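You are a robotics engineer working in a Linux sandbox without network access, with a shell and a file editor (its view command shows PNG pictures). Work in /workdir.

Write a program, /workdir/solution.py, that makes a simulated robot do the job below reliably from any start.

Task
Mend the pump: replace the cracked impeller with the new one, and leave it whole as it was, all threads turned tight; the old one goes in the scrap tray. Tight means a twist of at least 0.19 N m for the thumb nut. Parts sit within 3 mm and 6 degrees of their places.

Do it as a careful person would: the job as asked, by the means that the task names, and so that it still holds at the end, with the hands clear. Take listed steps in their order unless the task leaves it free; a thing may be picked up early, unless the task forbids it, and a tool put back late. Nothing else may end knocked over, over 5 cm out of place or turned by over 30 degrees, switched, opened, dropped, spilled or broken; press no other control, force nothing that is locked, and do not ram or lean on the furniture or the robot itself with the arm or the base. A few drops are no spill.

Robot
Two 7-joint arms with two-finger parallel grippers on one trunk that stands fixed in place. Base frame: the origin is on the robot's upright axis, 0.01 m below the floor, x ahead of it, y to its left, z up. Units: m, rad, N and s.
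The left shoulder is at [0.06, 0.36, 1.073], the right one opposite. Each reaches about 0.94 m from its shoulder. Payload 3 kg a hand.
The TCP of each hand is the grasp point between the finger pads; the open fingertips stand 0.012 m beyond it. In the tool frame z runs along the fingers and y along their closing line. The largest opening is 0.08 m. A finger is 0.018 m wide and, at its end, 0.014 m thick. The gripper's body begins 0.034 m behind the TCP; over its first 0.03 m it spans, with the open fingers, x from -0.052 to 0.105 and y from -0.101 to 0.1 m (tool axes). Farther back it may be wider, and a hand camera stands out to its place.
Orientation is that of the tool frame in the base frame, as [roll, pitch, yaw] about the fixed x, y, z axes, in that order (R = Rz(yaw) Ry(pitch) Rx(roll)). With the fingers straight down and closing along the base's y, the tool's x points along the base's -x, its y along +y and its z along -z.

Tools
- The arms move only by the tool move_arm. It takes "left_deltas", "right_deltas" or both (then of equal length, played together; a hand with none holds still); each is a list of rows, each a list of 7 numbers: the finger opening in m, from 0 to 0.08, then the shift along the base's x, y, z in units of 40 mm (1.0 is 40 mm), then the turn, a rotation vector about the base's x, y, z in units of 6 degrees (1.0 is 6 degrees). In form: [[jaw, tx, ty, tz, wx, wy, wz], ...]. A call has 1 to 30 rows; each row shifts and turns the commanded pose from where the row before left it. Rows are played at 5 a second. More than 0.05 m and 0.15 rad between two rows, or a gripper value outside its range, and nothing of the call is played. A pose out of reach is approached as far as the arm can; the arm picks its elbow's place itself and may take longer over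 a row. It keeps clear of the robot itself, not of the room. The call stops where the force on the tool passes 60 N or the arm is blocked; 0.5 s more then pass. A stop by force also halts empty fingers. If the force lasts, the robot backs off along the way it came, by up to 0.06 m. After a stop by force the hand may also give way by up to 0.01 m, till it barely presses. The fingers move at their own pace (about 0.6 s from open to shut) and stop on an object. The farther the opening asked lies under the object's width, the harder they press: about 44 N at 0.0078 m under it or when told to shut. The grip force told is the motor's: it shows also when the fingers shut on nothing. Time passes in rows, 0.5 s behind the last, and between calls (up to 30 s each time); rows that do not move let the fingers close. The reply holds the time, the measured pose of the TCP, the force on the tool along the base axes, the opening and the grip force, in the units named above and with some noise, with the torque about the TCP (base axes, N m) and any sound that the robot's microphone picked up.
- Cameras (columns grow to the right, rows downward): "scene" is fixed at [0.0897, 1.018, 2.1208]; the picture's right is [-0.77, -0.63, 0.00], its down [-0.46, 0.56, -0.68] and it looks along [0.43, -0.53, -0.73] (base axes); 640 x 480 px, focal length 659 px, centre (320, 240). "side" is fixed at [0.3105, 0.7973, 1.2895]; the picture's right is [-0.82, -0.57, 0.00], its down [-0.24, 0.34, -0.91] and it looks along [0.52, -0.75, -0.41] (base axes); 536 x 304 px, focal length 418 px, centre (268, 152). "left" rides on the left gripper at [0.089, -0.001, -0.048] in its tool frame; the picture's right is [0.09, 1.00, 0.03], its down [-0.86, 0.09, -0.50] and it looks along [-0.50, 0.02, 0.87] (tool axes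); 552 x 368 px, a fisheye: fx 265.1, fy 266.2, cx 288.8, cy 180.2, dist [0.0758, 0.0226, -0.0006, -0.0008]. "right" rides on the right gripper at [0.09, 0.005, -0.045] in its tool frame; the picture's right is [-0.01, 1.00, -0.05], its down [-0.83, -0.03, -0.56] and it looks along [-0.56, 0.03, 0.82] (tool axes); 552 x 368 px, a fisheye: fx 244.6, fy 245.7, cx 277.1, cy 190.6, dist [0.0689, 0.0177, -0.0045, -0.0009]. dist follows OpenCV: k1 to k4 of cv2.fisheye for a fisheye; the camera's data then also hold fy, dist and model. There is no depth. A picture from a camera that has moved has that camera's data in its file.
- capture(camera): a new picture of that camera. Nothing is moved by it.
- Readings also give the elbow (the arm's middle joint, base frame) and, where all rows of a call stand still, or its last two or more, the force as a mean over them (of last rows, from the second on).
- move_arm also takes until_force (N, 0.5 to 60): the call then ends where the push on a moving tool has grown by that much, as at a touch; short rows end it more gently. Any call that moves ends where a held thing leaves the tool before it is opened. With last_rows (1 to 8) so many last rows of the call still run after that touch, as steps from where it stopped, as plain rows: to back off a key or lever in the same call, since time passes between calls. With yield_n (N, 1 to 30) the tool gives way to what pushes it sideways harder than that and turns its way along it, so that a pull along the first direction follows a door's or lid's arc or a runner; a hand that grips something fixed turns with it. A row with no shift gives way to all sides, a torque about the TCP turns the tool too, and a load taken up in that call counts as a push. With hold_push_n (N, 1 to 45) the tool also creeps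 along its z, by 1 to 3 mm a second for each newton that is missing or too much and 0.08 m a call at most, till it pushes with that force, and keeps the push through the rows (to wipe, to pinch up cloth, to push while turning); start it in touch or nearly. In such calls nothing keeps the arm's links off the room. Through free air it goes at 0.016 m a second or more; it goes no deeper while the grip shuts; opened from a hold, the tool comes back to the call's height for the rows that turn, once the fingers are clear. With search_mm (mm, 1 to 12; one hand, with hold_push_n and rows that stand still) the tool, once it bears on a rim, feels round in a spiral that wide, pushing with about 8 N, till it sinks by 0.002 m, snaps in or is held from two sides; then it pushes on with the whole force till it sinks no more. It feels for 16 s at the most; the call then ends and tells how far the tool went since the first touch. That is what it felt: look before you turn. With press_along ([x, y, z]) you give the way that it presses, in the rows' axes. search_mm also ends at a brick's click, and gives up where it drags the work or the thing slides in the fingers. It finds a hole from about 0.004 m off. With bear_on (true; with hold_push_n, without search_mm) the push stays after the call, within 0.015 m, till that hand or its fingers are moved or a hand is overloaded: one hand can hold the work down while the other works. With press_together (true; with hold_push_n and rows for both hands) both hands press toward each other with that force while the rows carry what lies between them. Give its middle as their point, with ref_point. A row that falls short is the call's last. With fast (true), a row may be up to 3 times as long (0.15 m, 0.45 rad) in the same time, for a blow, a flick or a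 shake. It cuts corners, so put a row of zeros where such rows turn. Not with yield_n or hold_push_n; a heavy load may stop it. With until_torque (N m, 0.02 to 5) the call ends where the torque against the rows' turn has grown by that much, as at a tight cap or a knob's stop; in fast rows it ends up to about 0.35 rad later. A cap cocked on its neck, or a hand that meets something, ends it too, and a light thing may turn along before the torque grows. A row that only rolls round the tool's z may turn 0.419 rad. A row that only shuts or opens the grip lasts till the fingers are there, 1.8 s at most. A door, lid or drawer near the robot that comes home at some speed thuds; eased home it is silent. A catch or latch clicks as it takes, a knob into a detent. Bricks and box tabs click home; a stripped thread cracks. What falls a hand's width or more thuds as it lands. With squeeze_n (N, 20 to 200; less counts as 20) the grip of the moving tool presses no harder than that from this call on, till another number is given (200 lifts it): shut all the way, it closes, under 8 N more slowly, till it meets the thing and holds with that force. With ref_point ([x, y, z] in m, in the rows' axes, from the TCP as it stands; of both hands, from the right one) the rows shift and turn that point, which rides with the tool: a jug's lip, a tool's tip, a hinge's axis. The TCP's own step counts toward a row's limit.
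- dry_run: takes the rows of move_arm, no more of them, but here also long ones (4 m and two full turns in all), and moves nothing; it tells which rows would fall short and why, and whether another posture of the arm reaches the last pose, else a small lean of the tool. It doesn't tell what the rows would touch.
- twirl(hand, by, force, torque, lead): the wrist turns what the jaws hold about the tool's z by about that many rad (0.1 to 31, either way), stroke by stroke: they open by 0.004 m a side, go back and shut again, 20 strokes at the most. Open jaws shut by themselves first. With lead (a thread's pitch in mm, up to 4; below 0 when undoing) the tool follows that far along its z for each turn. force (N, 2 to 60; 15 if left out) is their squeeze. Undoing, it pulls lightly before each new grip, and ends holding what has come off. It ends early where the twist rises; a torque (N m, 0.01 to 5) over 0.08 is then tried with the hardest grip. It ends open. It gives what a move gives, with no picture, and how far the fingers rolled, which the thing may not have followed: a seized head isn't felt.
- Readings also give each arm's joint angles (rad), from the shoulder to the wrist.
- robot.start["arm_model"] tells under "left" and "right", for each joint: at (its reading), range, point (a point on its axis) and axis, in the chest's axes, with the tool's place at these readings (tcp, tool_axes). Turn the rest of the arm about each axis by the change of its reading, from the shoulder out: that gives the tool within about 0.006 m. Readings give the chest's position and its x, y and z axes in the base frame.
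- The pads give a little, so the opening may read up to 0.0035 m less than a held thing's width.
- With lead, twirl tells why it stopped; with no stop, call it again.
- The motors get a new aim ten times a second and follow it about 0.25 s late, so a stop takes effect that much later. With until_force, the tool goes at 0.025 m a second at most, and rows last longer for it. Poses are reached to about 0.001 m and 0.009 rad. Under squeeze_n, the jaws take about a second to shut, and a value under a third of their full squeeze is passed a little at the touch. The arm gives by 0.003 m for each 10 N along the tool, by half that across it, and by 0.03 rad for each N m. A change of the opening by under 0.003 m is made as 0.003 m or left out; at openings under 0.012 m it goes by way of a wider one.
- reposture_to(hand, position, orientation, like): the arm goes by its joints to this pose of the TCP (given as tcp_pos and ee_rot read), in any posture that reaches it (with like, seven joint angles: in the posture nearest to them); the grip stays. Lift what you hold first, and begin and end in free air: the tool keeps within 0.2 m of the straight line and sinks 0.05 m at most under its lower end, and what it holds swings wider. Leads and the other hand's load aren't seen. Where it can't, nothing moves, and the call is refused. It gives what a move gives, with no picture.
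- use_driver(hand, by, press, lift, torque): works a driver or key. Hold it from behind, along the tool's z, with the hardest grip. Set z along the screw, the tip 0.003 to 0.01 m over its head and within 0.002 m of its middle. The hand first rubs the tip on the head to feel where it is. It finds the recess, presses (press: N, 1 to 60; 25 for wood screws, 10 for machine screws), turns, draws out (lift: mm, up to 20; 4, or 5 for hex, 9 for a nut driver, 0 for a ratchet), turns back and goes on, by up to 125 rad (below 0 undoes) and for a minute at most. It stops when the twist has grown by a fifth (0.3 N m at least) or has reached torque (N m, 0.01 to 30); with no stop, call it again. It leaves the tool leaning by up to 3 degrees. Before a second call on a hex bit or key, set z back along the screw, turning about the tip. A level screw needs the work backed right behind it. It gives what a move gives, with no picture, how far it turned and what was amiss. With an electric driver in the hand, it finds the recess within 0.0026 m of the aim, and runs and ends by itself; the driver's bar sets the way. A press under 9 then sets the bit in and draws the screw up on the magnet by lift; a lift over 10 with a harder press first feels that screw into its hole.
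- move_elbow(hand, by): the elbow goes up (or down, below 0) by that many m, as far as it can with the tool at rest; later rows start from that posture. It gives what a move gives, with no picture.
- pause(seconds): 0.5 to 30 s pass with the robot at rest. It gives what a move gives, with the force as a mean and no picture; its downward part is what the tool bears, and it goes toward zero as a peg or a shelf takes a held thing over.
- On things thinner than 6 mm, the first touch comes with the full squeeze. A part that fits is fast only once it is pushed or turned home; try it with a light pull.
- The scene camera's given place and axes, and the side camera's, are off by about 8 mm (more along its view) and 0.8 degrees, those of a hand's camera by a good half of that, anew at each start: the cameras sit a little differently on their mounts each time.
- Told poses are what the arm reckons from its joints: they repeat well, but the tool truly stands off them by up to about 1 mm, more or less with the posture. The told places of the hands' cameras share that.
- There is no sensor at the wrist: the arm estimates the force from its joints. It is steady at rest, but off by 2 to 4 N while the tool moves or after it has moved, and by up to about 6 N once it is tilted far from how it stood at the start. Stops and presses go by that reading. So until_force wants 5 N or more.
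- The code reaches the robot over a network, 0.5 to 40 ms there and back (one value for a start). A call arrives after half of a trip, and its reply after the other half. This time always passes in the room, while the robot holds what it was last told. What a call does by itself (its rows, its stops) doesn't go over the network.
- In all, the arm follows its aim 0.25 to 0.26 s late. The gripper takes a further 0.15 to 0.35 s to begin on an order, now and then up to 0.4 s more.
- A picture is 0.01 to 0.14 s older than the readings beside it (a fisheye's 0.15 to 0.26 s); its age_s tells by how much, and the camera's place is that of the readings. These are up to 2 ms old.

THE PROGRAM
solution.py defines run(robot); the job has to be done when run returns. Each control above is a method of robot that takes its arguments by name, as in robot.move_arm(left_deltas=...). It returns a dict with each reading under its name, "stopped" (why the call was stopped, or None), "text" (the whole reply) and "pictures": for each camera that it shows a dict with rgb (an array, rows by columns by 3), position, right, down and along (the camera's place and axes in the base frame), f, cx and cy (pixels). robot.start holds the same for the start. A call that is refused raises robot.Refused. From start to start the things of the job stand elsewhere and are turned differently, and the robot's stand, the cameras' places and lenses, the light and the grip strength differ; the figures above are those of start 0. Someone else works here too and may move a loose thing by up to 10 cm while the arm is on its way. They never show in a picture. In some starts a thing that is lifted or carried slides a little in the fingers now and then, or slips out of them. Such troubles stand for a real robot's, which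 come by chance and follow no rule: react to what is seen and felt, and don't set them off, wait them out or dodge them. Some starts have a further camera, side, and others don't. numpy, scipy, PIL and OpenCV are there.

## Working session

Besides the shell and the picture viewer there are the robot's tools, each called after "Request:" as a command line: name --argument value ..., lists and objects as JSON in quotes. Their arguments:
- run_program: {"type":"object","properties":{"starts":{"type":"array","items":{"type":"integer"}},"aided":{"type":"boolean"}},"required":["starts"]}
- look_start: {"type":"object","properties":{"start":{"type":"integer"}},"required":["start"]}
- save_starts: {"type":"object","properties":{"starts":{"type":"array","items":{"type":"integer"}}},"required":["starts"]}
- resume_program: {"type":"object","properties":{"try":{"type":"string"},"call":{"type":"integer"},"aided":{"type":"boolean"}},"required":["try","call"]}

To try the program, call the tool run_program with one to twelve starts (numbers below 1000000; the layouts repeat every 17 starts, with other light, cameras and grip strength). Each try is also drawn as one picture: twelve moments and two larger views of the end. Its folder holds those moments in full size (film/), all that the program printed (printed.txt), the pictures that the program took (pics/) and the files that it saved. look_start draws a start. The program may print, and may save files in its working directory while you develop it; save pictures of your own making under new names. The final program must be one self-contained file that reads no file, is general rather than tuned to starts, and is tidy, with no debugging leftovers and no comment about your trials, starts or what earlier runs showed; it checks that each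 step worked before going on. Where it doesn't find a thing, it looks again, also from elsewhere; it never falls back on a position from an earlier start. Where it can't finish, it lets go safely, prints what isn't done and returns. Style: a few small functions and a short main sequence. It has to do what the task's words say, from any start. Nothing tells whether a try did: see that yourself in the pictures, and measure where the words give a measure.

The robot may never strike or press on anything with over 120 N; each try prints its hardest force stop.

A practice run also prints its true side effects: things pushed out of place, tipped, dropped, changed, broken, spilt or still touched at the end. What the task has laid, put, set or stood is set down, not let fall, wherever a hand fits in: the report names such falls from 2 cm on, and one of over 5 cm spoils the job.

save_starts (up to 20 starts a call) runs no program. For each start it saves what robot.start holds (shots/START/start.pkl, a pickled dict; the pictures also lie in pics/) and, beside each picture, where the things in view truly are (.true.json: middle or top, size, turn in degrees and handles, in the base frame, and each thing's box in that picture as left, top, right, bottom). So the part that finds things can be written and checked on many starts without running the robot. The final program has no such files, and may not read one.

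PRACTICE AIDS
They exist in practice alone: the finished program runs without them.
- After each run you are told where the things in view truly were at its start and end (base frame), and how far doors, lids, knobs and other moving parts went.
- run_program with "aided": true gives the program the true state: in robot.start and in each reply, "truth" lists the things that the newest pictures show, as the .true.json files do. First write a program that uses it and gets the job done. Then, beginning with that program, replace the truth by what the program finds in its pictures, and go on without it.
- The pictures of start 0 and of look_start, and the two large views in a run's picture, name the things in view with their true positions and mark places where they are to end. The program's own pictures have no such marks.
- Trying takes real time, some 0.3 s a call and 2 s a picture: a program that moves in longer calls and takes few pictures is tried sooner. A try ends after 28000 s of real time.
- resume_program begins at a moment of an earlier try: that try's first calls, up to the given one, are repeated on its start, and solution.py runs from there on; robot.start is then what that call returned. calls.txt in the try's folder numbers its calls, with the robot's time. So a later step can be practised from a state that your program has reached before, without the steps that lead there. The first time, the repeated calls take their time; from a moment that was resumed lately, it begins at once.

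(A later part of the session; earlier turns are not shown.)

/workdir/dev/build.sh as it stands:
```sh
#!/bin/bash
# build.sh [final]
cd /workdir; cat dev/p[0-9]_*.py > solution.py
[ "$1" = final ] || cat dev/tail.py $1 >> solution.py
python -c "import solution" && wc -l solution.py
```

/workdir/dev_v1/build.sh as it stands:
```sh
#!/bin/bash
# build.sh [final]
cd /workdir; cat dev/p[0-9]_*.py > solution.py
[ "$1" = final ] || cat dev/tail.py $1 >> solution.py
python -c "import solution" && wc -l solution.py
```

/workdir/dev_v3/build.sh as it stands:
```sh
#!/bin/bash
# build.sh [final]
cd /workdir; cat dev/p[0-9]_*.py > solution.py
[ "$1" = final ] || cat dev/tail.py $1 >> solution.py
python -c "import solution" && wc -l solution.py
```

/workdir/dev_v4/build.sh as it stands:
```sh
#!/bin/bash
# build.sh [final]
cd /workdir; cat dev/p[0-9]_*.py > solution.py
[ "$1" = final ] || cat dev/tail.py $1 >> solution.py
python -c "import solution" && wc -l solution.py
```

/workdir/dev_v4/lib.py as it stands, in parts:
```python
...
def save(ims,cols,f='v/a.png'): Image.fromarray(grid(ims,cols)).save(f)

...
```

```bash
cd /workdir && python dev/tz3.py 033; grep "REL\|TROUBLE\|turns_along.*True\|screw_tight\|unscrew" runs/033_start1006/log.txt | cut -c1-150;  grep -v "fit (" runs/033_start1006/log.txt | cut -c1-150 | sed -n '/screw_tight left/,/mount left/p' | tail -62
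```

```text
033_start1006 idle -0.01 free -0.02 Fz 13 0.10 0.01 0.11 0.06 0.05 0.11 0.27 | last [ 0.18  0.35  0.27 -0.03  0.58  0.19]
033_start1006 idle -0.10 free 0.01 Fz 15 0.08 0.04 0.07 0.17 0.10 0.10 0.52 | last [-0.    0.14  0.08  0.41  0.52  0.62]
free mean -0.0016153846153846192 0.014076923076923074
  12  752.9    unscrew left left nut [791.6 151.6 922.9 | 0.0 0.0 -80.1]
  17  757.0     REL 201.0 pump 110.0 [0.774, 0.203, 0.917] hand -33
  46  863.4    !! TROUBLE the pump isn't where it was
  77  915.3   screw_tight left nut [791.8 151.2 921.4 | 0.0 0.0 -70.3]
 120 1001.4    REL 147.0 pump 110.0 [0.774, 0.203, 0.917] hand -117
 138 1016.4    REL 54.0 pump 110.0 [0.774, 0.203, 0.917] hand -117
 156 1031.8    REL 321.0 pump 110.0 [0.774, 0.203, 0.917] hand -117
 174 1047.0    REL 226.0 pump 110.0 [0.774, 0.203, 0.917] hand -117
 192 1062.4    REL 133.0 pump 110.0 [0.774, 0.203, 0.917] hand -117
 210 1077.4    REL 38.0 pump 110.0 [0.774, 0.203, 0.917] hand -117
 225 1088.6    turns_along left nut -> True
 228 1091.0   REL 348.0 pump 97.0 [0.785, 0.206, 0.917] hand -89
 258 1141.9   screw_tight right nut [779.3 259.1 921.4 | 0.0 0.0 -82.8]
 301 1227.9    REL 169.0 pump 97.0 [0.785, 0.206, 0.917] hand -130
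 319 1243.1    REL 76.0 pump 97.0 [0.785, 0.206, 0.917] hand -130
 337 1258.2    REL 342.0 pump 97.0 [0.785, 0.206, 0.917] hand -130
 355 1273.5    REL 248.0 pump 97.0 [0.785, 0.206, 0.917] hand -130
 373 1289.0    REL 153.0 pump 97.0 [0.786, 0.206, 0.917] hand -130
 391 1304.3    REL 59.0 pump 97.0 [0.786, 0.206, 0.917] hand -130
 405 1315.8   REL 12.0 pump 97.0 [0.785, 0.206, 0.917] hand -87
 178 1051.9      . l 1 [792.8 152.3 921.8] F [-4.5  2.  12.4] Tz -0.14 w 25.5 48.7 
 179 1052.6      . l 1 [792.9 152.3 921.8] F [-3.2  1.5 12.6] Tz -0.09 w 25.5 48.9 
 180 1053.4      . l 1 [793.0 152.3 921.7] F [-3.9  1.8 12.5] Tz -0.06 w 25.5 48.4 
 181 1054.1      . l 1 [793.1 152.4 921.7] F [-4.7  3.6 12.2] Tz -0.07 w 25.5 49.4 
 182 1054.8      . l 1 [793.1 152.4 921.7] F [-4.3  2.  12.1] Tz -0.08 w 25.5 48.8 
 183 1055.5      . l 1 [793.2 152.1 921.8] F [-3.4  2.7 13.3] Tz -0.11 w 25.5 48.6 
 184 1056.3      . l 1 [793.3 152.1 921.8] F [-2.9  0.7 11.9] Tz -0.14 w 25.5 48.7 
 185 1057.0      . l 1 [793.4 152.1 921.8] F [-3.9  0.8 10.7] Tz -0.1 w 25.5 48.9 
 186 1057.7      . l 1 [793.5 152.1 921.7] F [ 0.3  1.3 13.1] Tz -0.09 w 25.5 49.1 
 187 1058.4      . l 1 [793.5 152.1 921.7] F [-0.9  0.5 12.7] Tz -0.03 w 25.5 49.2 
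 188 1059.2      . l 1 [793.6 152.1 921.7] F [-0.2 -0.2 11.9] Tz 0.1 w 25.5 49.3 
 189 1059.9      . l 1 [793.7 152.1 921.7] F [-0.3 -0.5 11.9] Tz 0.06 w 25.5 48.7 
 190 1060.8      . l 2 [793.6 152.1 921.7] F [ 3.5 -2.2  0. ] Tz 0.05 w 25.5 49.0 
 191 1062.4      . l 1 squeeze=200 [793.6 152.0 921.6] F [-0.8 -0.5  0.1] Tz 0.03 w 34.3 0.0 
 192 1062.4    REL 133.0 pump 110.0 [0.774, 0.203, 0.917] hand -117
 193 1063.3      . l 2 [792.7 152.4 921.7] F [-0.5 -0.3  0.3] Tz 0.06 w 34.3 0.0 
 194 1065.7      . l 6 squeeze=200 [792.7 151.9 921.6] F [-0.4 -1.3  0.5] Tz 0.05 w 25.5 48.8 
 195 1066.4      . l 1 [792.8 152.0 921.6] F [-2.1  0.9 12.2] Tz 0.0 w 25.5 48.7 
 196 1067.1      . l 1 [792.9 152.1 921.6] F [-4.6  1.2 11.5] Tz 0.06 w 25.5 49.5 
 197 1067.8      . l 1 [793.0 152.1 921.6] F [-5.4  0.8 11.7] Tz 0.14 w 25.5 48.7 
 198 1068.6      . l 1 [793.1 152.2 921.5] F [-3.8  1.2 13.5] Tz 0.09 w 25.5 49.6 
 199 1069.3      . l 1 [793.2 152.2 921.5] F [-3.9  1.1 14.3] Tz -0.02 w 25.5 48.6 
 200 1070.0      . l 1 [793.2 152.2 921.5] F [-4.1 -0.1 11.7] Tz -0.09 w 25.5 48.8 
 201 1070.8      . l 1 [793.3 152.3 921.5] F [-4.6  2.1 12.6] Tz -0.1 w 25.5 49.2 
 202 1071.5      . l 1 [793.4 152.3 921.5] F [-3.9  2.6 12.9] Tz -0.17 w 25.5 48.9 
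 203 1072.2      . l 1 [793.5 152.3 921.4] F [ 0.8  1.1 12.7] Tz -0.05 w 25.5 49.3 
 204 1072.9      . l 1 [793.6 152.3 921.4] F [ 1.9  2.6 11.4] Tz -0.02 w 25.5 49.5 
 205 1073.7      . l 1 [793.7 152.3 921.4] F [ 0.7  1.  10.9] Tz 0.01 w 25.5 49.2 
 206 1074.4      . l 1 [793.7 152.2 921.4] F [ 0.8  2.2 13. ] Tz -0.01 w 25.5 49.6 
 207 1075.1      . l 1 [793.5 152.7 921.4] F [ 0.4  1.6 12.7] Tz 0.03 w 25.5 49.0 
 208 1076.0      . l 2 [793.4 152.7 921.4] F [4.  0.1 1.2] Tz 0.03 w 25.5 49.2 
 209 1077.4      . l 1 squeeze=200 [793.4 152.7 921.4] F [-0.7  0.6  1.2] Tz 0.05 w 34.3 0.1 
 210 1077.4    REL 38.0 pump 110.0 [0.774, 0.203, 0.917] hand -117
 211 1078.3      . l 2 [792.2 151.7 921.4] F [-0.8  0.3  0.9] Tz 0.0 w 34.3 0.0 
 212 1080.9      . l 6 squeeze=200 [792.6 152.2 921.9] F [-0.7 -0.4  0.1] Tz -0.04 w 25.2 49.2 
 213 1081.6      . l 1 [792.9 152.4 921.9] F [-3.9  2.  13. ] Tz -0.03 w 25.2 48.7 
 214 1082.3      . l 1 [793.0 152.5 921.9] F [-1.9  1.3 11.9] Tz -0.07 w 25.2 49.2 
 215 1083.1      . l 1 [793.1 152.6 921.9] F [-6.4  0.9 13.5] Tz -0.02 w 25.2 48.6 
 216 1083.8      . l 1 [793.1 152.6 921.9] F [-3.2  2.8 12.1] Tz 0.17 w 25.2 48.9 
 217 1084.5      . l 1 [793.2 152.7 921.8] F [-2.9  3.  11.9] Tz 0.34 w 25.2 48.7 
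 218 1085.3      . l 1 [793.4 152.7 921.8] F [-5.8  1.8 12.4] Tz 0.26 w 25.2 49.0 
 219 1085.3       TRUE thumb nut [794. 152. 911.] foot 0.903 yaw 106.0 tilt 0
 219 1085.3    turns_along left nut -> False
 220 1086.4      . l 1 [793.8 150.6 921.7] F [ 0.3 -1.5 13. ] Tz -0.04 w 25.2 48.6 
 221 1086.4       TRUE drain pump [775. 201. 865.] foot 0.813 yaw 104.0 tilt 0
 221 1086.4       TRUE new impeller [781. 202. 894.] foot 0.875 yaw 167.0 tilt 0
 221 1086.4       TRUE pump cover [780. 203. 917.] foot 0.897 yaw 104.0 tilt 0
 221 1086.4       TRUE thumb nut [794. 150. 911.] foot 0.903 yaw 98.0 tilt 0
 221 1086.4    turns_along left nut -> False
 222 1087.5      . l 1 [793.5 150.6 921.7] F [-5.6 -0.5 13.9] Tz 0.57 w 25.2 48.4 
 223 1087.5    turns_along left nut -> False
 224 1088.6      . l 1 [793.7 152.1 921.7] F [-2.2  0.8 12.6] Tz 0.18 w 25.2 49.4 
 225 1088.6       TRUE drain pump [781. 204. 865.] foot 0.813 yaw 98.0 tilt 0
 225 1088.6       TRUE new impeller [787. 205. 894.] foot 0.875 yaw 161.0 tilt 0
 225 1088.6       TRUE pump cover [786. 206. 917.] foot 0.897 yaw 98.0 tilt 0
 225 1088.6    turns_along left nut -> True
 226 1089.9     . l 2 [792.7 152.3 921.7] F [-5.6  1.2  3.9] Tz 0.01 w 25.2 49.0 
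 227 1091.0     . l 1 squeeze=200 [792.6 152.3 921.7] F [-1.2  0.5  1.6] Tz -0.1 w 30.3 0.0 
 228 1091.0   REL 348.0 pump 97.0 [0.785, 0.206, 0.917] hand -89
 229 1092.0     . l 1 squeeze=200 [792.6 152.3 921.8] F [-1.2  0.6  1.6] Tz -0.08 w 37.1 0.1 
 230 1093.5     . l 5 [793.1 152.2 951.9] F [ 0.1 -0.3  1.1] Tz -0.03 w 37.1 0.0 
 230 1093.5  mount left nut
```

```bash
cd /workdir; dev/build.sh final && cp -r dev dev_v5 && cp solution.py solution_v5.py && awk 'length>120{print FILENAME": "FNR}' solution.py; python -m pyflakes solution.py 2>&1 | head; grep -n "open(\|pickle\|truth\|DEV" solution.py; sed -n '/- threads/,/- taking and seating/p' solution.py; sed -n '/^def release/,/^def set_down/p' solution.py
```

```text
1427 solution.py
python3.13: No module named pyflakes
# ---------------------------------------------------------------- threads

PITCH, THREAD_LENGTH, TIGHT = 0.001, 0.006, 0.19
SWING = 0.82  # either way; farther, the fingers would meet the cover's tube
UNDO, DO_UP = 1, -1
NARROW_GAP = 0.009
PRESS = 0.008  # aiming so much too low presses the loose pump down, so that it doesn't turn with a nut


def along_thread(middle, start, end, count):
    return [turned(raised(middle, angle * PITCH / (2 * np.pi)), angle) for angle in np.linspace(start, end, count + 1)]


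def stroke(arm, nut, middle, way, jaw=0.0, steps=4):
    """Turn to the end of the swing. Returns the stops that let go, swing back, close to this jaw and turn on."""
    back = along_thread(middle, way * SWING, -way * SWING, 4)
    on = along_thread(middle, -way * SWING, way * SWING, steps)
    arm.move(back[0])
    return [(nut.grip_width + NARROW_GAP, pose) for pose in back] + [(jaw, pose) for pose in on]


def spin(arm, nut, middle, way, squeeze):
    """Three strokes. A nut off the hand's axis draws the hand aside; from that a better middle pose is returned."""
    if arm.play(3 * stroke(arm, nut, middle, way), squeeze_n=squeeze) or not arm.holds(nut):
        raise Trouble(f"the fingers lost the {nut.name}")
    before, after = (heading(middle[5] + end * way * SWING)[:2] for end in (-1, 1))
    offset = np.linalg.solve(np.eye(2) - np.outer(after, before), (arm.pose - middle)[:2])
    return middle + pose_at([*offset / 2, 0])


def comes_free(arm):
    """Try a light pull; a nut that follows it without bringing the pump's weight is lifted off its stud."""
    height = arm.pose[2]
    aim = raised(arm.aim, max(height - arm.aim[2], 0))
    arm.move(raised(aim, 0.003), step=0.002)
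    return (arm.pose[2] - height > 0.0009 and not arm.move(raised(aim, 0.006), step=0.002, until_force=TOUCH + 2)
            and arm.read("force")[2] > -TOUCH)


def unscrew(arm, nut, middle):
    """Loosen the nut with a pressed jerk and spin it off. Returns how it sits in the hand."""
    arm.move(raised(middle, -PRESS))
    arm.play([(0.0, pose) for pose in along_thread(arm.aim, 0, UNDO * SWING, 2)])
    arm.ease(NARROW_GAP)
    for _ in range(13):
        middle = spin(arm, nut, middle, UNDO, HARDEST)
        hold = pose_at((nut.pose[2] + THREAD_LENGTH - arm.pose[2]) * UP)
        if comes_free(arm):
            return hold
    raise Trouble(f"the {nut.name} doesn't come off")


def felt_stroke(arm, nut, middle, jaw):
    """A tightening stroke in small steps; yields the twist after each."""
    stops = stroke(arm, nut, middle, DO_UP, jaw, 13)
    arm.play(stops[:-13], squeeze_n=HARDEST)
    for _, pose in stops[-13:]:
        if arm.play([(jaw, pose if jaw else raised(pose, -PRESS))]) or not (jaw or arm.holds(nut)):
            raise Trouble(f"the fingers lost the {nut.name}")
        yield arm.read("wrist_torque")[2]


def turns_along(bench, nut):
    """Whether the pump is seen to have begun to turn with the nut; then its new pose is noted."""
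    view, pump, seat = bench.arms[0].look(), bench.pump, bench.seat_of(nut)
    swung = [compose(turned(seat, DO_UP * angle), pose_at(-nut.seat)) for angle in np.arange(0, 0.5, 0.07)]
    seen = likeliest(fit(bench.shape_of(pump), pose, [view], LEVEL) for pose in swung)
    if seen.likeness < LIKELY or DO_UP * wrap(seen.pose[5] - pump.pose[5]) < 0.14:
        return False
    pump.pose = seen.pose
    return True


def screw_tight(bench, nut, middle):
    """Run the nut down and turn it past tight: by a good margin, or till pads or pump slip. Returns the twist."""
    arm, firm_strokes = bench.arms[0], 0
    for _ in range(5):
        middle = spin(arm, nut, middle, DO_UP, 30)
    idle = np.mean(list(felt_stroke(arm, nut, middle, nut.grip_width + NARROW_GAP)))
    for _ in range(20):
        twists, most = [], 0
        for twist in felt_stroke(arm, nut, middle, 0.0):
            twists.append(twist - idle)
            most = max(most, sum(twists[-3:]) / 3)
            if most > 2 * TIGHT or (most > TIGHT and turns_along(bench, nut)):
                return most
        firm_strokes += most > 1.2 * TIGHT
        if firm_strokes == 3:
            return most
        arm.ease(NARROW_GAP)
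    raise Trouble(f"the {nut.name} doesn't turn tight")


# ---------------------------------------------------------------- taking and seating parts
def release(arm, gap=0.012):
    """Ease the grip, so that the load comes to rest between the fingers, then open and draw back."""
    arm.load, width = None, float(arm.read("width"))
    arm.ease(0.005)
    arm.grip(width + gap)
    arm.move(arm.within_reach(backed_off(arm.aim, 0.03)), step=0.008)


def set_down(bench, arm, places):
```

Request:
run_program --starts '[2000,2001,2002,2003,2004,2005,2006,2007,2008,2009,2010,2011]'

```text
start 2000: the program ran to its end; ended at 1068 s after 623 calls; force stops 0; side effects: none; picture: runs/034_start2000/film.png
truly, at the start (base frame, m): drain pump middle [0.735, 0.276, 0.78], turned -98.0 degrees; new impeller middle [0.736, 0.052, 0.749], turned -40.0 degrees; pump cover middle [0.73, 0.277, 0.829], turned -98.0 degrees; thumb nut middle [0.737, 0.327, 0.824], turned -98.0 degrees; thumb nut middle [0.723, 0.227, 0.824], turned -98.0 degrees; scrap tray top [0.87, -0.044, 0.735], turned -141.0 degrees; scrap tray middle [0.87, -0.044, 0.744], turned -141.0 degrees
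truly, at the end (base frame, m): drain pump middle [0.734, 0.278, 0.78], turned -100.0 degrees; new impeller middle [0.73, 0.279, 0.808], turned -20.0 degrees; pump cover middle [0.73, 0.279, 0.829], turned -100.0 degrees; thumb nut middle [0.738, 0.329, 0.824], turned -147.0 degrees; thumb nut middle [0.721, 0.229, 0.824], turned -172.0 degrees; cracked impeller middle [0.84, -0.046, 0.753], turned -101.0 degrees; scrap tray top [0.872, -0.045, 0.735], turned -142.0 degrees
The left nut is tight at 0.46 N m.
Trouble: the right nut seems to have moved.
Trouble: the right nut slipped out of the fingers.
The right nut is tight at 0.53 N m.
The pump is mended.

start 2001: the program ran to its end; ended at 1089 s after 693 calls; force stops 0; side effects: none; picture: runs/034_start2001/film.png
truly, at the start (base frame, m): drain pump middle [0.667, 0.274, 0.862], turned -59.0 degrees; new impeller middle [0.586, 0.038, 0.825], turned 133.0 degrees; pump cover middle [0.662, 0.271, 0.913], turned -59.0 degrees; thumb nut middle [0.633, 0.319, 0.908], turned -59.0 degrees; thumb nut middle [0.692, 0.222, 0.908], turned -59.0 degrees; scrap tray top [0.809, 0.085, 0.815], turned -95.0 degrees; blue work board middle [0.701, 0.247, 0.806], turned -76.0 degrees; orange t-shirt middle [0.714, 0.691, 0.836], its own corners (two of the hem, then the upper outer ends) [[0.737, 0.614, 0.806], [0.712, 0.683, 0.806], [0.798, 0.761, 0.806], [0.652, 0.619, 0.806]], the middle of its top edge [0.717, 0.777, 0.81], 20% lying open
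truly, at the end (base frame, m): drain pump middle [0.671, 0.272, 0.862], turned -59.0 degrees; new impeller middle [0.666, 0.269, 0.89], turned -168.0 degrees; pump cover middle [0.666, 0.269, 0.913], turned -59.0 degrees; thumb nut middle [0.637, 0.318, 0.908], turned 32.0 degrees; thumb nut middle [0.695, 0.22, 0.908], turned 24.0 degrees; cracked impeller middle [0.808, 0.102, 0.833], turned -80.0 degrees; scrap tray top [0.811, 0.084, 0.815], turned -95.0 degrees
The left nut is tight at 0.40 N m.
The right nut is tight at 0.42 N m.
The pump is mended.

start 2002: the program ran to its end; ended at 896 s after 480 calls; force stops 0; side effects: none; picture: runs/034_start2002/film.png
truly, at the start (base frame, m): drain pump middle [0.809, 0.178, 0.785], turned -100.0 degrees; new impeller middle [0.678, -0.023, 0.753], turned 137.0 degrees; pump cover middle [0.803, 0.179, 0.835], turned -100.0 degrees; thumb nut middle [0.813, 0.233, 0.83], turned -100.0 degrees; thumb nut middle [0.794, 0.125, 0.83], turned -100.0 degrees; scrap tray top [0.838, -0.126, 0.739], turned -128.0 degrees; scrap tray middle [0.838, -0.126, 0.748], turned -128.0 degrees; blue work board middle [0.817, 0.067, 0.73], turned -99.0 degrees
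truly, at the end (base frame, m): drain pump middle [0.807, 0.179, 0.785], turned -98.0 degrees; new impeller middle [0.802, 0.18, 0.813], turned 159.0 degrees; pump cover middle [0.802, 0.18, 0.835], turned -98.0 degrees; thumb nut middle [0.808, 0.235, 0.83], turned -5.0 degrees; thumb nut middle [0.794, 0.126, 0.83], turned -22.0 degrees; cracked impeller middle [0.815, -0.135, 0.757], turned -131.0 degrees; scrap tray top [0.84, -0.127, 0.739], turned -128.0 degrees
The left nut is tight at 0.39 N m.
The right nut is tight at 0.44 N m.
The pump is mended.

start 2003: the program ran to its end; ended at 1121 s after 651 calls; force stops 0; side effects: none; picture: runs/034_start2003/film.png
truly, at the start (base frame, m): drain pump middle [0.811, 0.096, 0.856], turned -107.0 degrees; new impeller middle [0.76, -0.068, 0.825], turned 68.0 degrees; pump cover middle [0.806, 0.098, 0.905], turned -107.0 degrees; thumb nut middle [0.821, 0.149, 0.9], turned -107.0 degrees; thumb nut middle [0.79, 0.047, 0.9], turned -107.0 degrees; scrap tray top [0.817, -0.188, 0.811], turned -105.0 degrees
truly, at the end (base frame, m): drain pump middle [0.812, 0.096, 0.856], turned -107.0 degrees; new impeller middle [0.807, 0.097, 0.883], turned 48.0 degrees; pump cover middle [0.807, 0.097, 0.905], turned -107.0 degrees; thumb nut middle [0.822, 0.148, 0.9], turned 41.0 degrees; thumb nut middle [0.791, 0.047, 0.9], turned 99.0 degrees; cracked impeller middle [0.816, -0.189, 0.829], turned -163.0 degrees; scrap tray top [0.82, -0.19, 0.811], turned -105.0 degrees
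The left nut is tight at 0.40 N m.
The right nut is tight at 0.39 N m.
The pump is mended.

start 2004: the program ran to its end; ended at 949 s after 592 calls; force stops 0; side effects: none; picture: runs/034_start2004/film.png
truly, at the start (base frame, m): drain pump middle [0.796, 0.253, 0.833], turned -56.0 degrees; new impeller middle [0.686, 0.119, 0.802], turned -41.0 degrees; pump cover middle [0.791, 0.25, 0.883], turned -56.0 degrees; thumb nut middle [0.761, 0.294, 0.877], turned -56.0 degrees; thumb nut middle [0.821, 0.206, 0.877], turned -56.0 degrees; scrap tray top [0.872, 0.092, 0.788], turned 111.0 degrees
truly, at the end (base frame, m): drain pump middle [0.798, 0.253, 0.833], turned -56.0 degrees; new impeller middle [0.793, 0.25, 0.861], turned -19.0 degrees; pump cover middle [0.793, 0.25, 0.883], turned -56.0 degrees; thumb nut middle [0.763, 0.294, 0.877], turned -18.0 degrees; thumb nut middle [0.823, 0.206, 0.877], turned -29.0 degrees; cracked impeller middle [0.857, 0.086, 0.806], turned -70.0 degrees; scrap tray top [0.873, 0.092, 0.788], turned 111.0 degrees
Trouble: the cover slipped out of the fingers.
The left nut is tight at 0.39 N m.
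The right nut is tight at 0.38 N m.
The pump is mended.

start 2005: the program ran to its end; ended at 1356 s after 770 calls; force stops 0; side effects: none; picture: runs/034_start2005/film.png
truly, at the start (base frame, m): drain pump middle [0.855, 0.247, 0.766], turned -98.0 degrees; new impeller middle [0.722, 0.124, 0.734], turned 91.0 degrees; pump cover middle [0.85, 0.247, 0.817], turned -98.0 degrees; thumb nut middle [0.857, 0.297, 0.812], turned -98.0 degrees; thumb nut middle [0.843, 0.198, 0.812], turned -98.0 degrees; scrap tray top [0.886, -0.064, 0.72], turned -152.0 degrees
truly, at the end (base frame, m): drain pump middle [0.854, 0.246, 0.766], turned -98.0 degrees; new impeller middle [0.849, 0.246, 0.795], turned 67.0 degrees; pump cover middle [0.85, 0.246, 0.817], turned -98.0 degrees; thumb nut middle [0.856, 0.296, 0.812], turned 112.0 degrees; thumb nut middle [0.842, 0.197, 0.812], turned -140.0 degrees; cracked impeller middle [0.861, -0.072, 0.738], turned -161.0 degrees; scrap tray top [0.888, -0.064, 0.72], turned -152.0 degrees
Trouble: the cracked impeller seems to have moved.
Trouble: the left nut slipped out of the fingers.
The left nut is tight at 0.50 N m.
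The right nut is tight at 0.38 N m.
The pump is mended.

start 2006: the program ran to its end; ended at 1102 s after 711 calls; force stops 0; side effects: none; picture: runs/034_start2006/film.png
truly, at the start (base frame, m): drain pump middle [0.82, 0.305, 0.81], turned -104.0 degrees; new impeller middle [0.767, 0.035, 0.779], turned -75.0 degrees; pump cover middle [0.815, 0.306, 0.859], turned -104.0 degrees; thumb nut middle [0.828, 0.357, 0.854], turned -104.0 degrees; thumb nut middle [0.802, 0.256, 0.854], turned -104.0 degrees; scrap tray top [0.869, -0.025, 0.765], turned 166.0 degrees
truly, at the end (base frame, m): drain pump middle [0.821, 0.303, 0.81], turned -103.0 degrees; new impeller middle [0.816, 0.304, 0.837], turned -58.0 degrees; pump cover middle [0.816, 0.304, 0.859], turned -103.0 degrees; thumb nut middle [0.828, 0.355, 0.854], turned -60.0 degrees; thumb nut middle [0.804, 0.254, 0.854], turned -62.0 degrees; cracked impeller middle [0.843, -0.019, 0.782], turned -120.0 degrees; scrap tray top [0.87, -0.026, 0.765], turned 166.0 degrees
The left nut is tight at 0.52 N m.
The right nut is tight at 0.42 N m.
The pump is mended.

start 2007: the program ran to its end; ended at 1014 s after 651 calls; force stops 0; side effects: none; picture: runs/034_start2007/film.png
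truly, at the start (base frame, m): drain pump middle [0.704, 0.273, 0.847], turned -51.0 degrees; new impeller middle [0.649, 0.066, 0.816], turned 11.0 degrees; pump cover middle [0.7, 0.269, 0.896], turned -51.0 degrees; thumb nut middle [0.667, 0.31, 0.891], turned -51.0 degrees; thumb nut middle [0.732, 0.228, 0.891], turned -51.0 degrees; scrap tray top [0.748, 0.051, 0.802], turned -86.0 degrees; scrap tray middle [0.748, 0.051, 0.811], turned -86.0 degrees; blue work board middle [0.676, 0.241, 0.794], turned -80.0 degrees
truly, at the end (base frame, m): drain pump middle [0.706, 0.271, 0.847], turned -52.0 degrees; new impeller middle [0.702, 0.268, 0.875], turned 77.0 degrees; pump cover middle [0.701, 0.268, 0.896], turned -52.0 degrees; thumb nut middle [0.669, 0.309, 0.891], turned 126.0 degrees; thumb nut middle [0.734, 0.227, 0.891], turned 110.0 degrees; cracked impeller middle [0.749, 0.068, 0.82], turned -101.0 degrees; scrap tray top [0.75, 0.051, 0.802], turned -86.0 degrees
The left nut is tight at 0.54 N m.
The right nut is tight at 0.57 N m.
The pump is mended.

start 2008: the program ran to its end; ended at 1012 s after 672 calls; force stops 0; side effects: none; picture: runs/034_start2008/film.png
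truly, at the start (base frame, m): drain pump middle [0.804, 0.262, 0.837], turned -119.0 degrees; new impeller middle [0.655, 0.154, 0.796], turned 49.0 degrees; pump cover middle [0.8, 0.265, 0.886], turned -119.0 degrees; thumb nut middle [0.823, 0.308, 0.881], turned -119.0 degrees; thumb nut middle [0.776, 0.222, 0.881], turned -119.0 degrees; scrap tray top [0.91, 0.036, 0.792], turned 116.0 degrees
truly, at the end (base frame, m): drain pump middle [0.806, 0.262, 0.837], turned -118.0 degrees; new impeller middle [0.802, 0.264, 0.864], turned 21.0 degrees; pump cover middle [0.802, 0.265, 0.886], turned -118.0 degrees; thumb nut middle [0.824, 0.308, 0.881], turned 61.0 degrees; thumb nut middle [0.778, 0.221, 0.881], turned 71.0 degrees; cracked impeller middle [0.897, 0.058, 0.81], turned -115.0 degrees; scrap tray top [0.912, 0.035, 0.792], turned 116.0 degrees
The left nut is tight at 0.31 N m.
The right nut is tight at 0.40 N m.
The pump is mended.

start 2009: the program ran to its end; ended at 1015 s after 596 calls; force stops 0; side effects: none; picture: runs/034_start2009/film.png
truly, at the start (base frame, m): drain pump middle [0.794, 0.102, 0.865], turned -129.0 degrees; new impeller middle [0.634, 0.001, 0.83], turned -55.0 degrees; pump cover middle [0.79, 0.105, 0.917], turned -129.0 degrees; thumb nut middle [0.824, 0.147, 0.911], turned -129.0 degrees; thumb nut middle [0.756, 0.063, 0.911], turned -129.0 degrees; scrap tray top [0.822, -0.082, 0.817], turned -69.0 degrees
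truly, at the end (base frame, m): drain pump middle [0.791, 0.102, 0.865], turned -129.0 degrees; new impeller middle [0.787, 0.106, 0.894], turned -61.0 degrees; pump cover middle [0.787, 0.106, 0.917], turned -129.0 degrees; thumb nut middle [0.821, 0.148, 0.911], turned 64.0 degrees; thumb nut middle [0.752, 0.064, 0.911], turned 66.0 degrees; cracked impeller middle [0.826, -0.08, 0.836], turned -109.0 degrees; scrap tray top [0.824, -0.083, 0.817], turned -69.0 degrees
The left nut is tight at 0.41 N m.
Trouble: the right nut isn't between the fingers.
The right nut is tight at 0.39 N m.
The pump is mended.

start 2010: the program ran to its end; ended at 1213 s after 746 calls; force stops 0; side effects: none; picture: runs/034_start2010/film.png
truly, at the start (base frame, m): drain pump middle [0.793, 0.087, 0.828], turned -70.0 degrees; new impeller middle [0.745, -0.125, 0.796], turned 33.0 degrees; pump cover middle [0.788, 0.085, 0.878], turned -70.0 degrees; thumb nut middle [0.77, 0.133, 0.873], turned -70.0 degrees; thumb nut middle [0.805, 0.038, 0.873], turned -70.0 degrees; scrap tray top [0.841, -0.166, 0.782], turned -92.0 degrees; scrap tray middle [0.841, -0.166, 0.79], turned -92.0 degrees
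truly, at the end (base frame, m): drain pump middle [0.792, 0.086, 0.828], turned -70.0 degrees; new impeller middle [0.787, 0.085, 0.856], turned 112.0 degrees; pump cover middle [0.788, 0.085, 0.878], turned -70.0 degrees; thumb nut middle [0.769, 0.132, 0.873], turned 89.0 degrees; thumb nut middle [0.805, 0.037, 0.873], turned 89.0 degrees; cracked impeller middle [0.833, -0.19, 0.8], turned -152.0 degrees; scrap tray top [0.843, -0.166, 0.782], turned -92.0 degrees
The left nut is tight at 0.44 N m.
The right nut is tight at 0.40 N m.
The pump is mended.

start 2011: the program ran to its end; ended at 926 s after 549 calls; force stops 0; side effects: none; picture: runs/034_start2011/film.png
truly, at the start (base frame, m): drain pump middle [0.765, 0.057, 0.853], turned -113.0 degrees; new impeller middle [0.608, -0.065, 0.822], turned 151.0 degrees; pump cover middle [0.76, 0.059, 0.902], turned -113.0 degrees; thumb nut middle [0.78, 0.107, 0.896], turned -113.0 degrees; thumb nut middle [0.739, 0.012, 0.896], turned -113.0 degrees; scrap tray top [0.759, -0.205, 0.809], turned 56.0 degrees; scrap tray middle [0.759, -0.205, 0.818], turned 56.0 degrees; blue work board middle [0.747, -0.023, 0.8], turned -100.0 degrees
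truly, at the end (base frame, m): drain pump middle [0.762, 0.055, 0.853], turned -115.0 degrees; new impeller middle [0.756, 0.058, 0.88], turned 124.0 degrees; pump cover middle [0.757, 0.057, 0.902], turned -115.0 degrees; thumb nut middle [0.779, 0.105, 0.896], turned -161.0 degrees; thumb nut middle [0.735, 0.011, 0.896], turned -171.0 degrees; cracked impeller middle [0.752, -0.198, 0.827], turned -124.0 degrees; scrap tray top [0.761, -0.206, 0.809], turned 56.0 degrees
The left nut is tight at 0.39 N m.
The right nut is tight at 0.45 N m.
The pump is mended.
```

```bash
cd /workdir; cmp solution.py runs/034_start2000/solution.py && echo same; python - <<'EOF'
from PIL import Image, ImageDraw
import glob
ds=sorted(glob.glob('/workdir/runs/034_start*'))
W,H=533,400
out=Image.new('RGB',(W*4,H*3))
for i,d in enumerate(ds):
    im=Image.open(sorted(glob.glob(d+'/film/*.png'))[-1]).convert('RGB').crop((53,0,586,400))
    ImageDraw.Draw(im).text((5,5),d[-4:],fill=(255,0,0))
    out.paste(im,((i%4)*W,(i//4)*H))
out.save('/workdir/v/ends034.png')
EOF
```

```text
same
```

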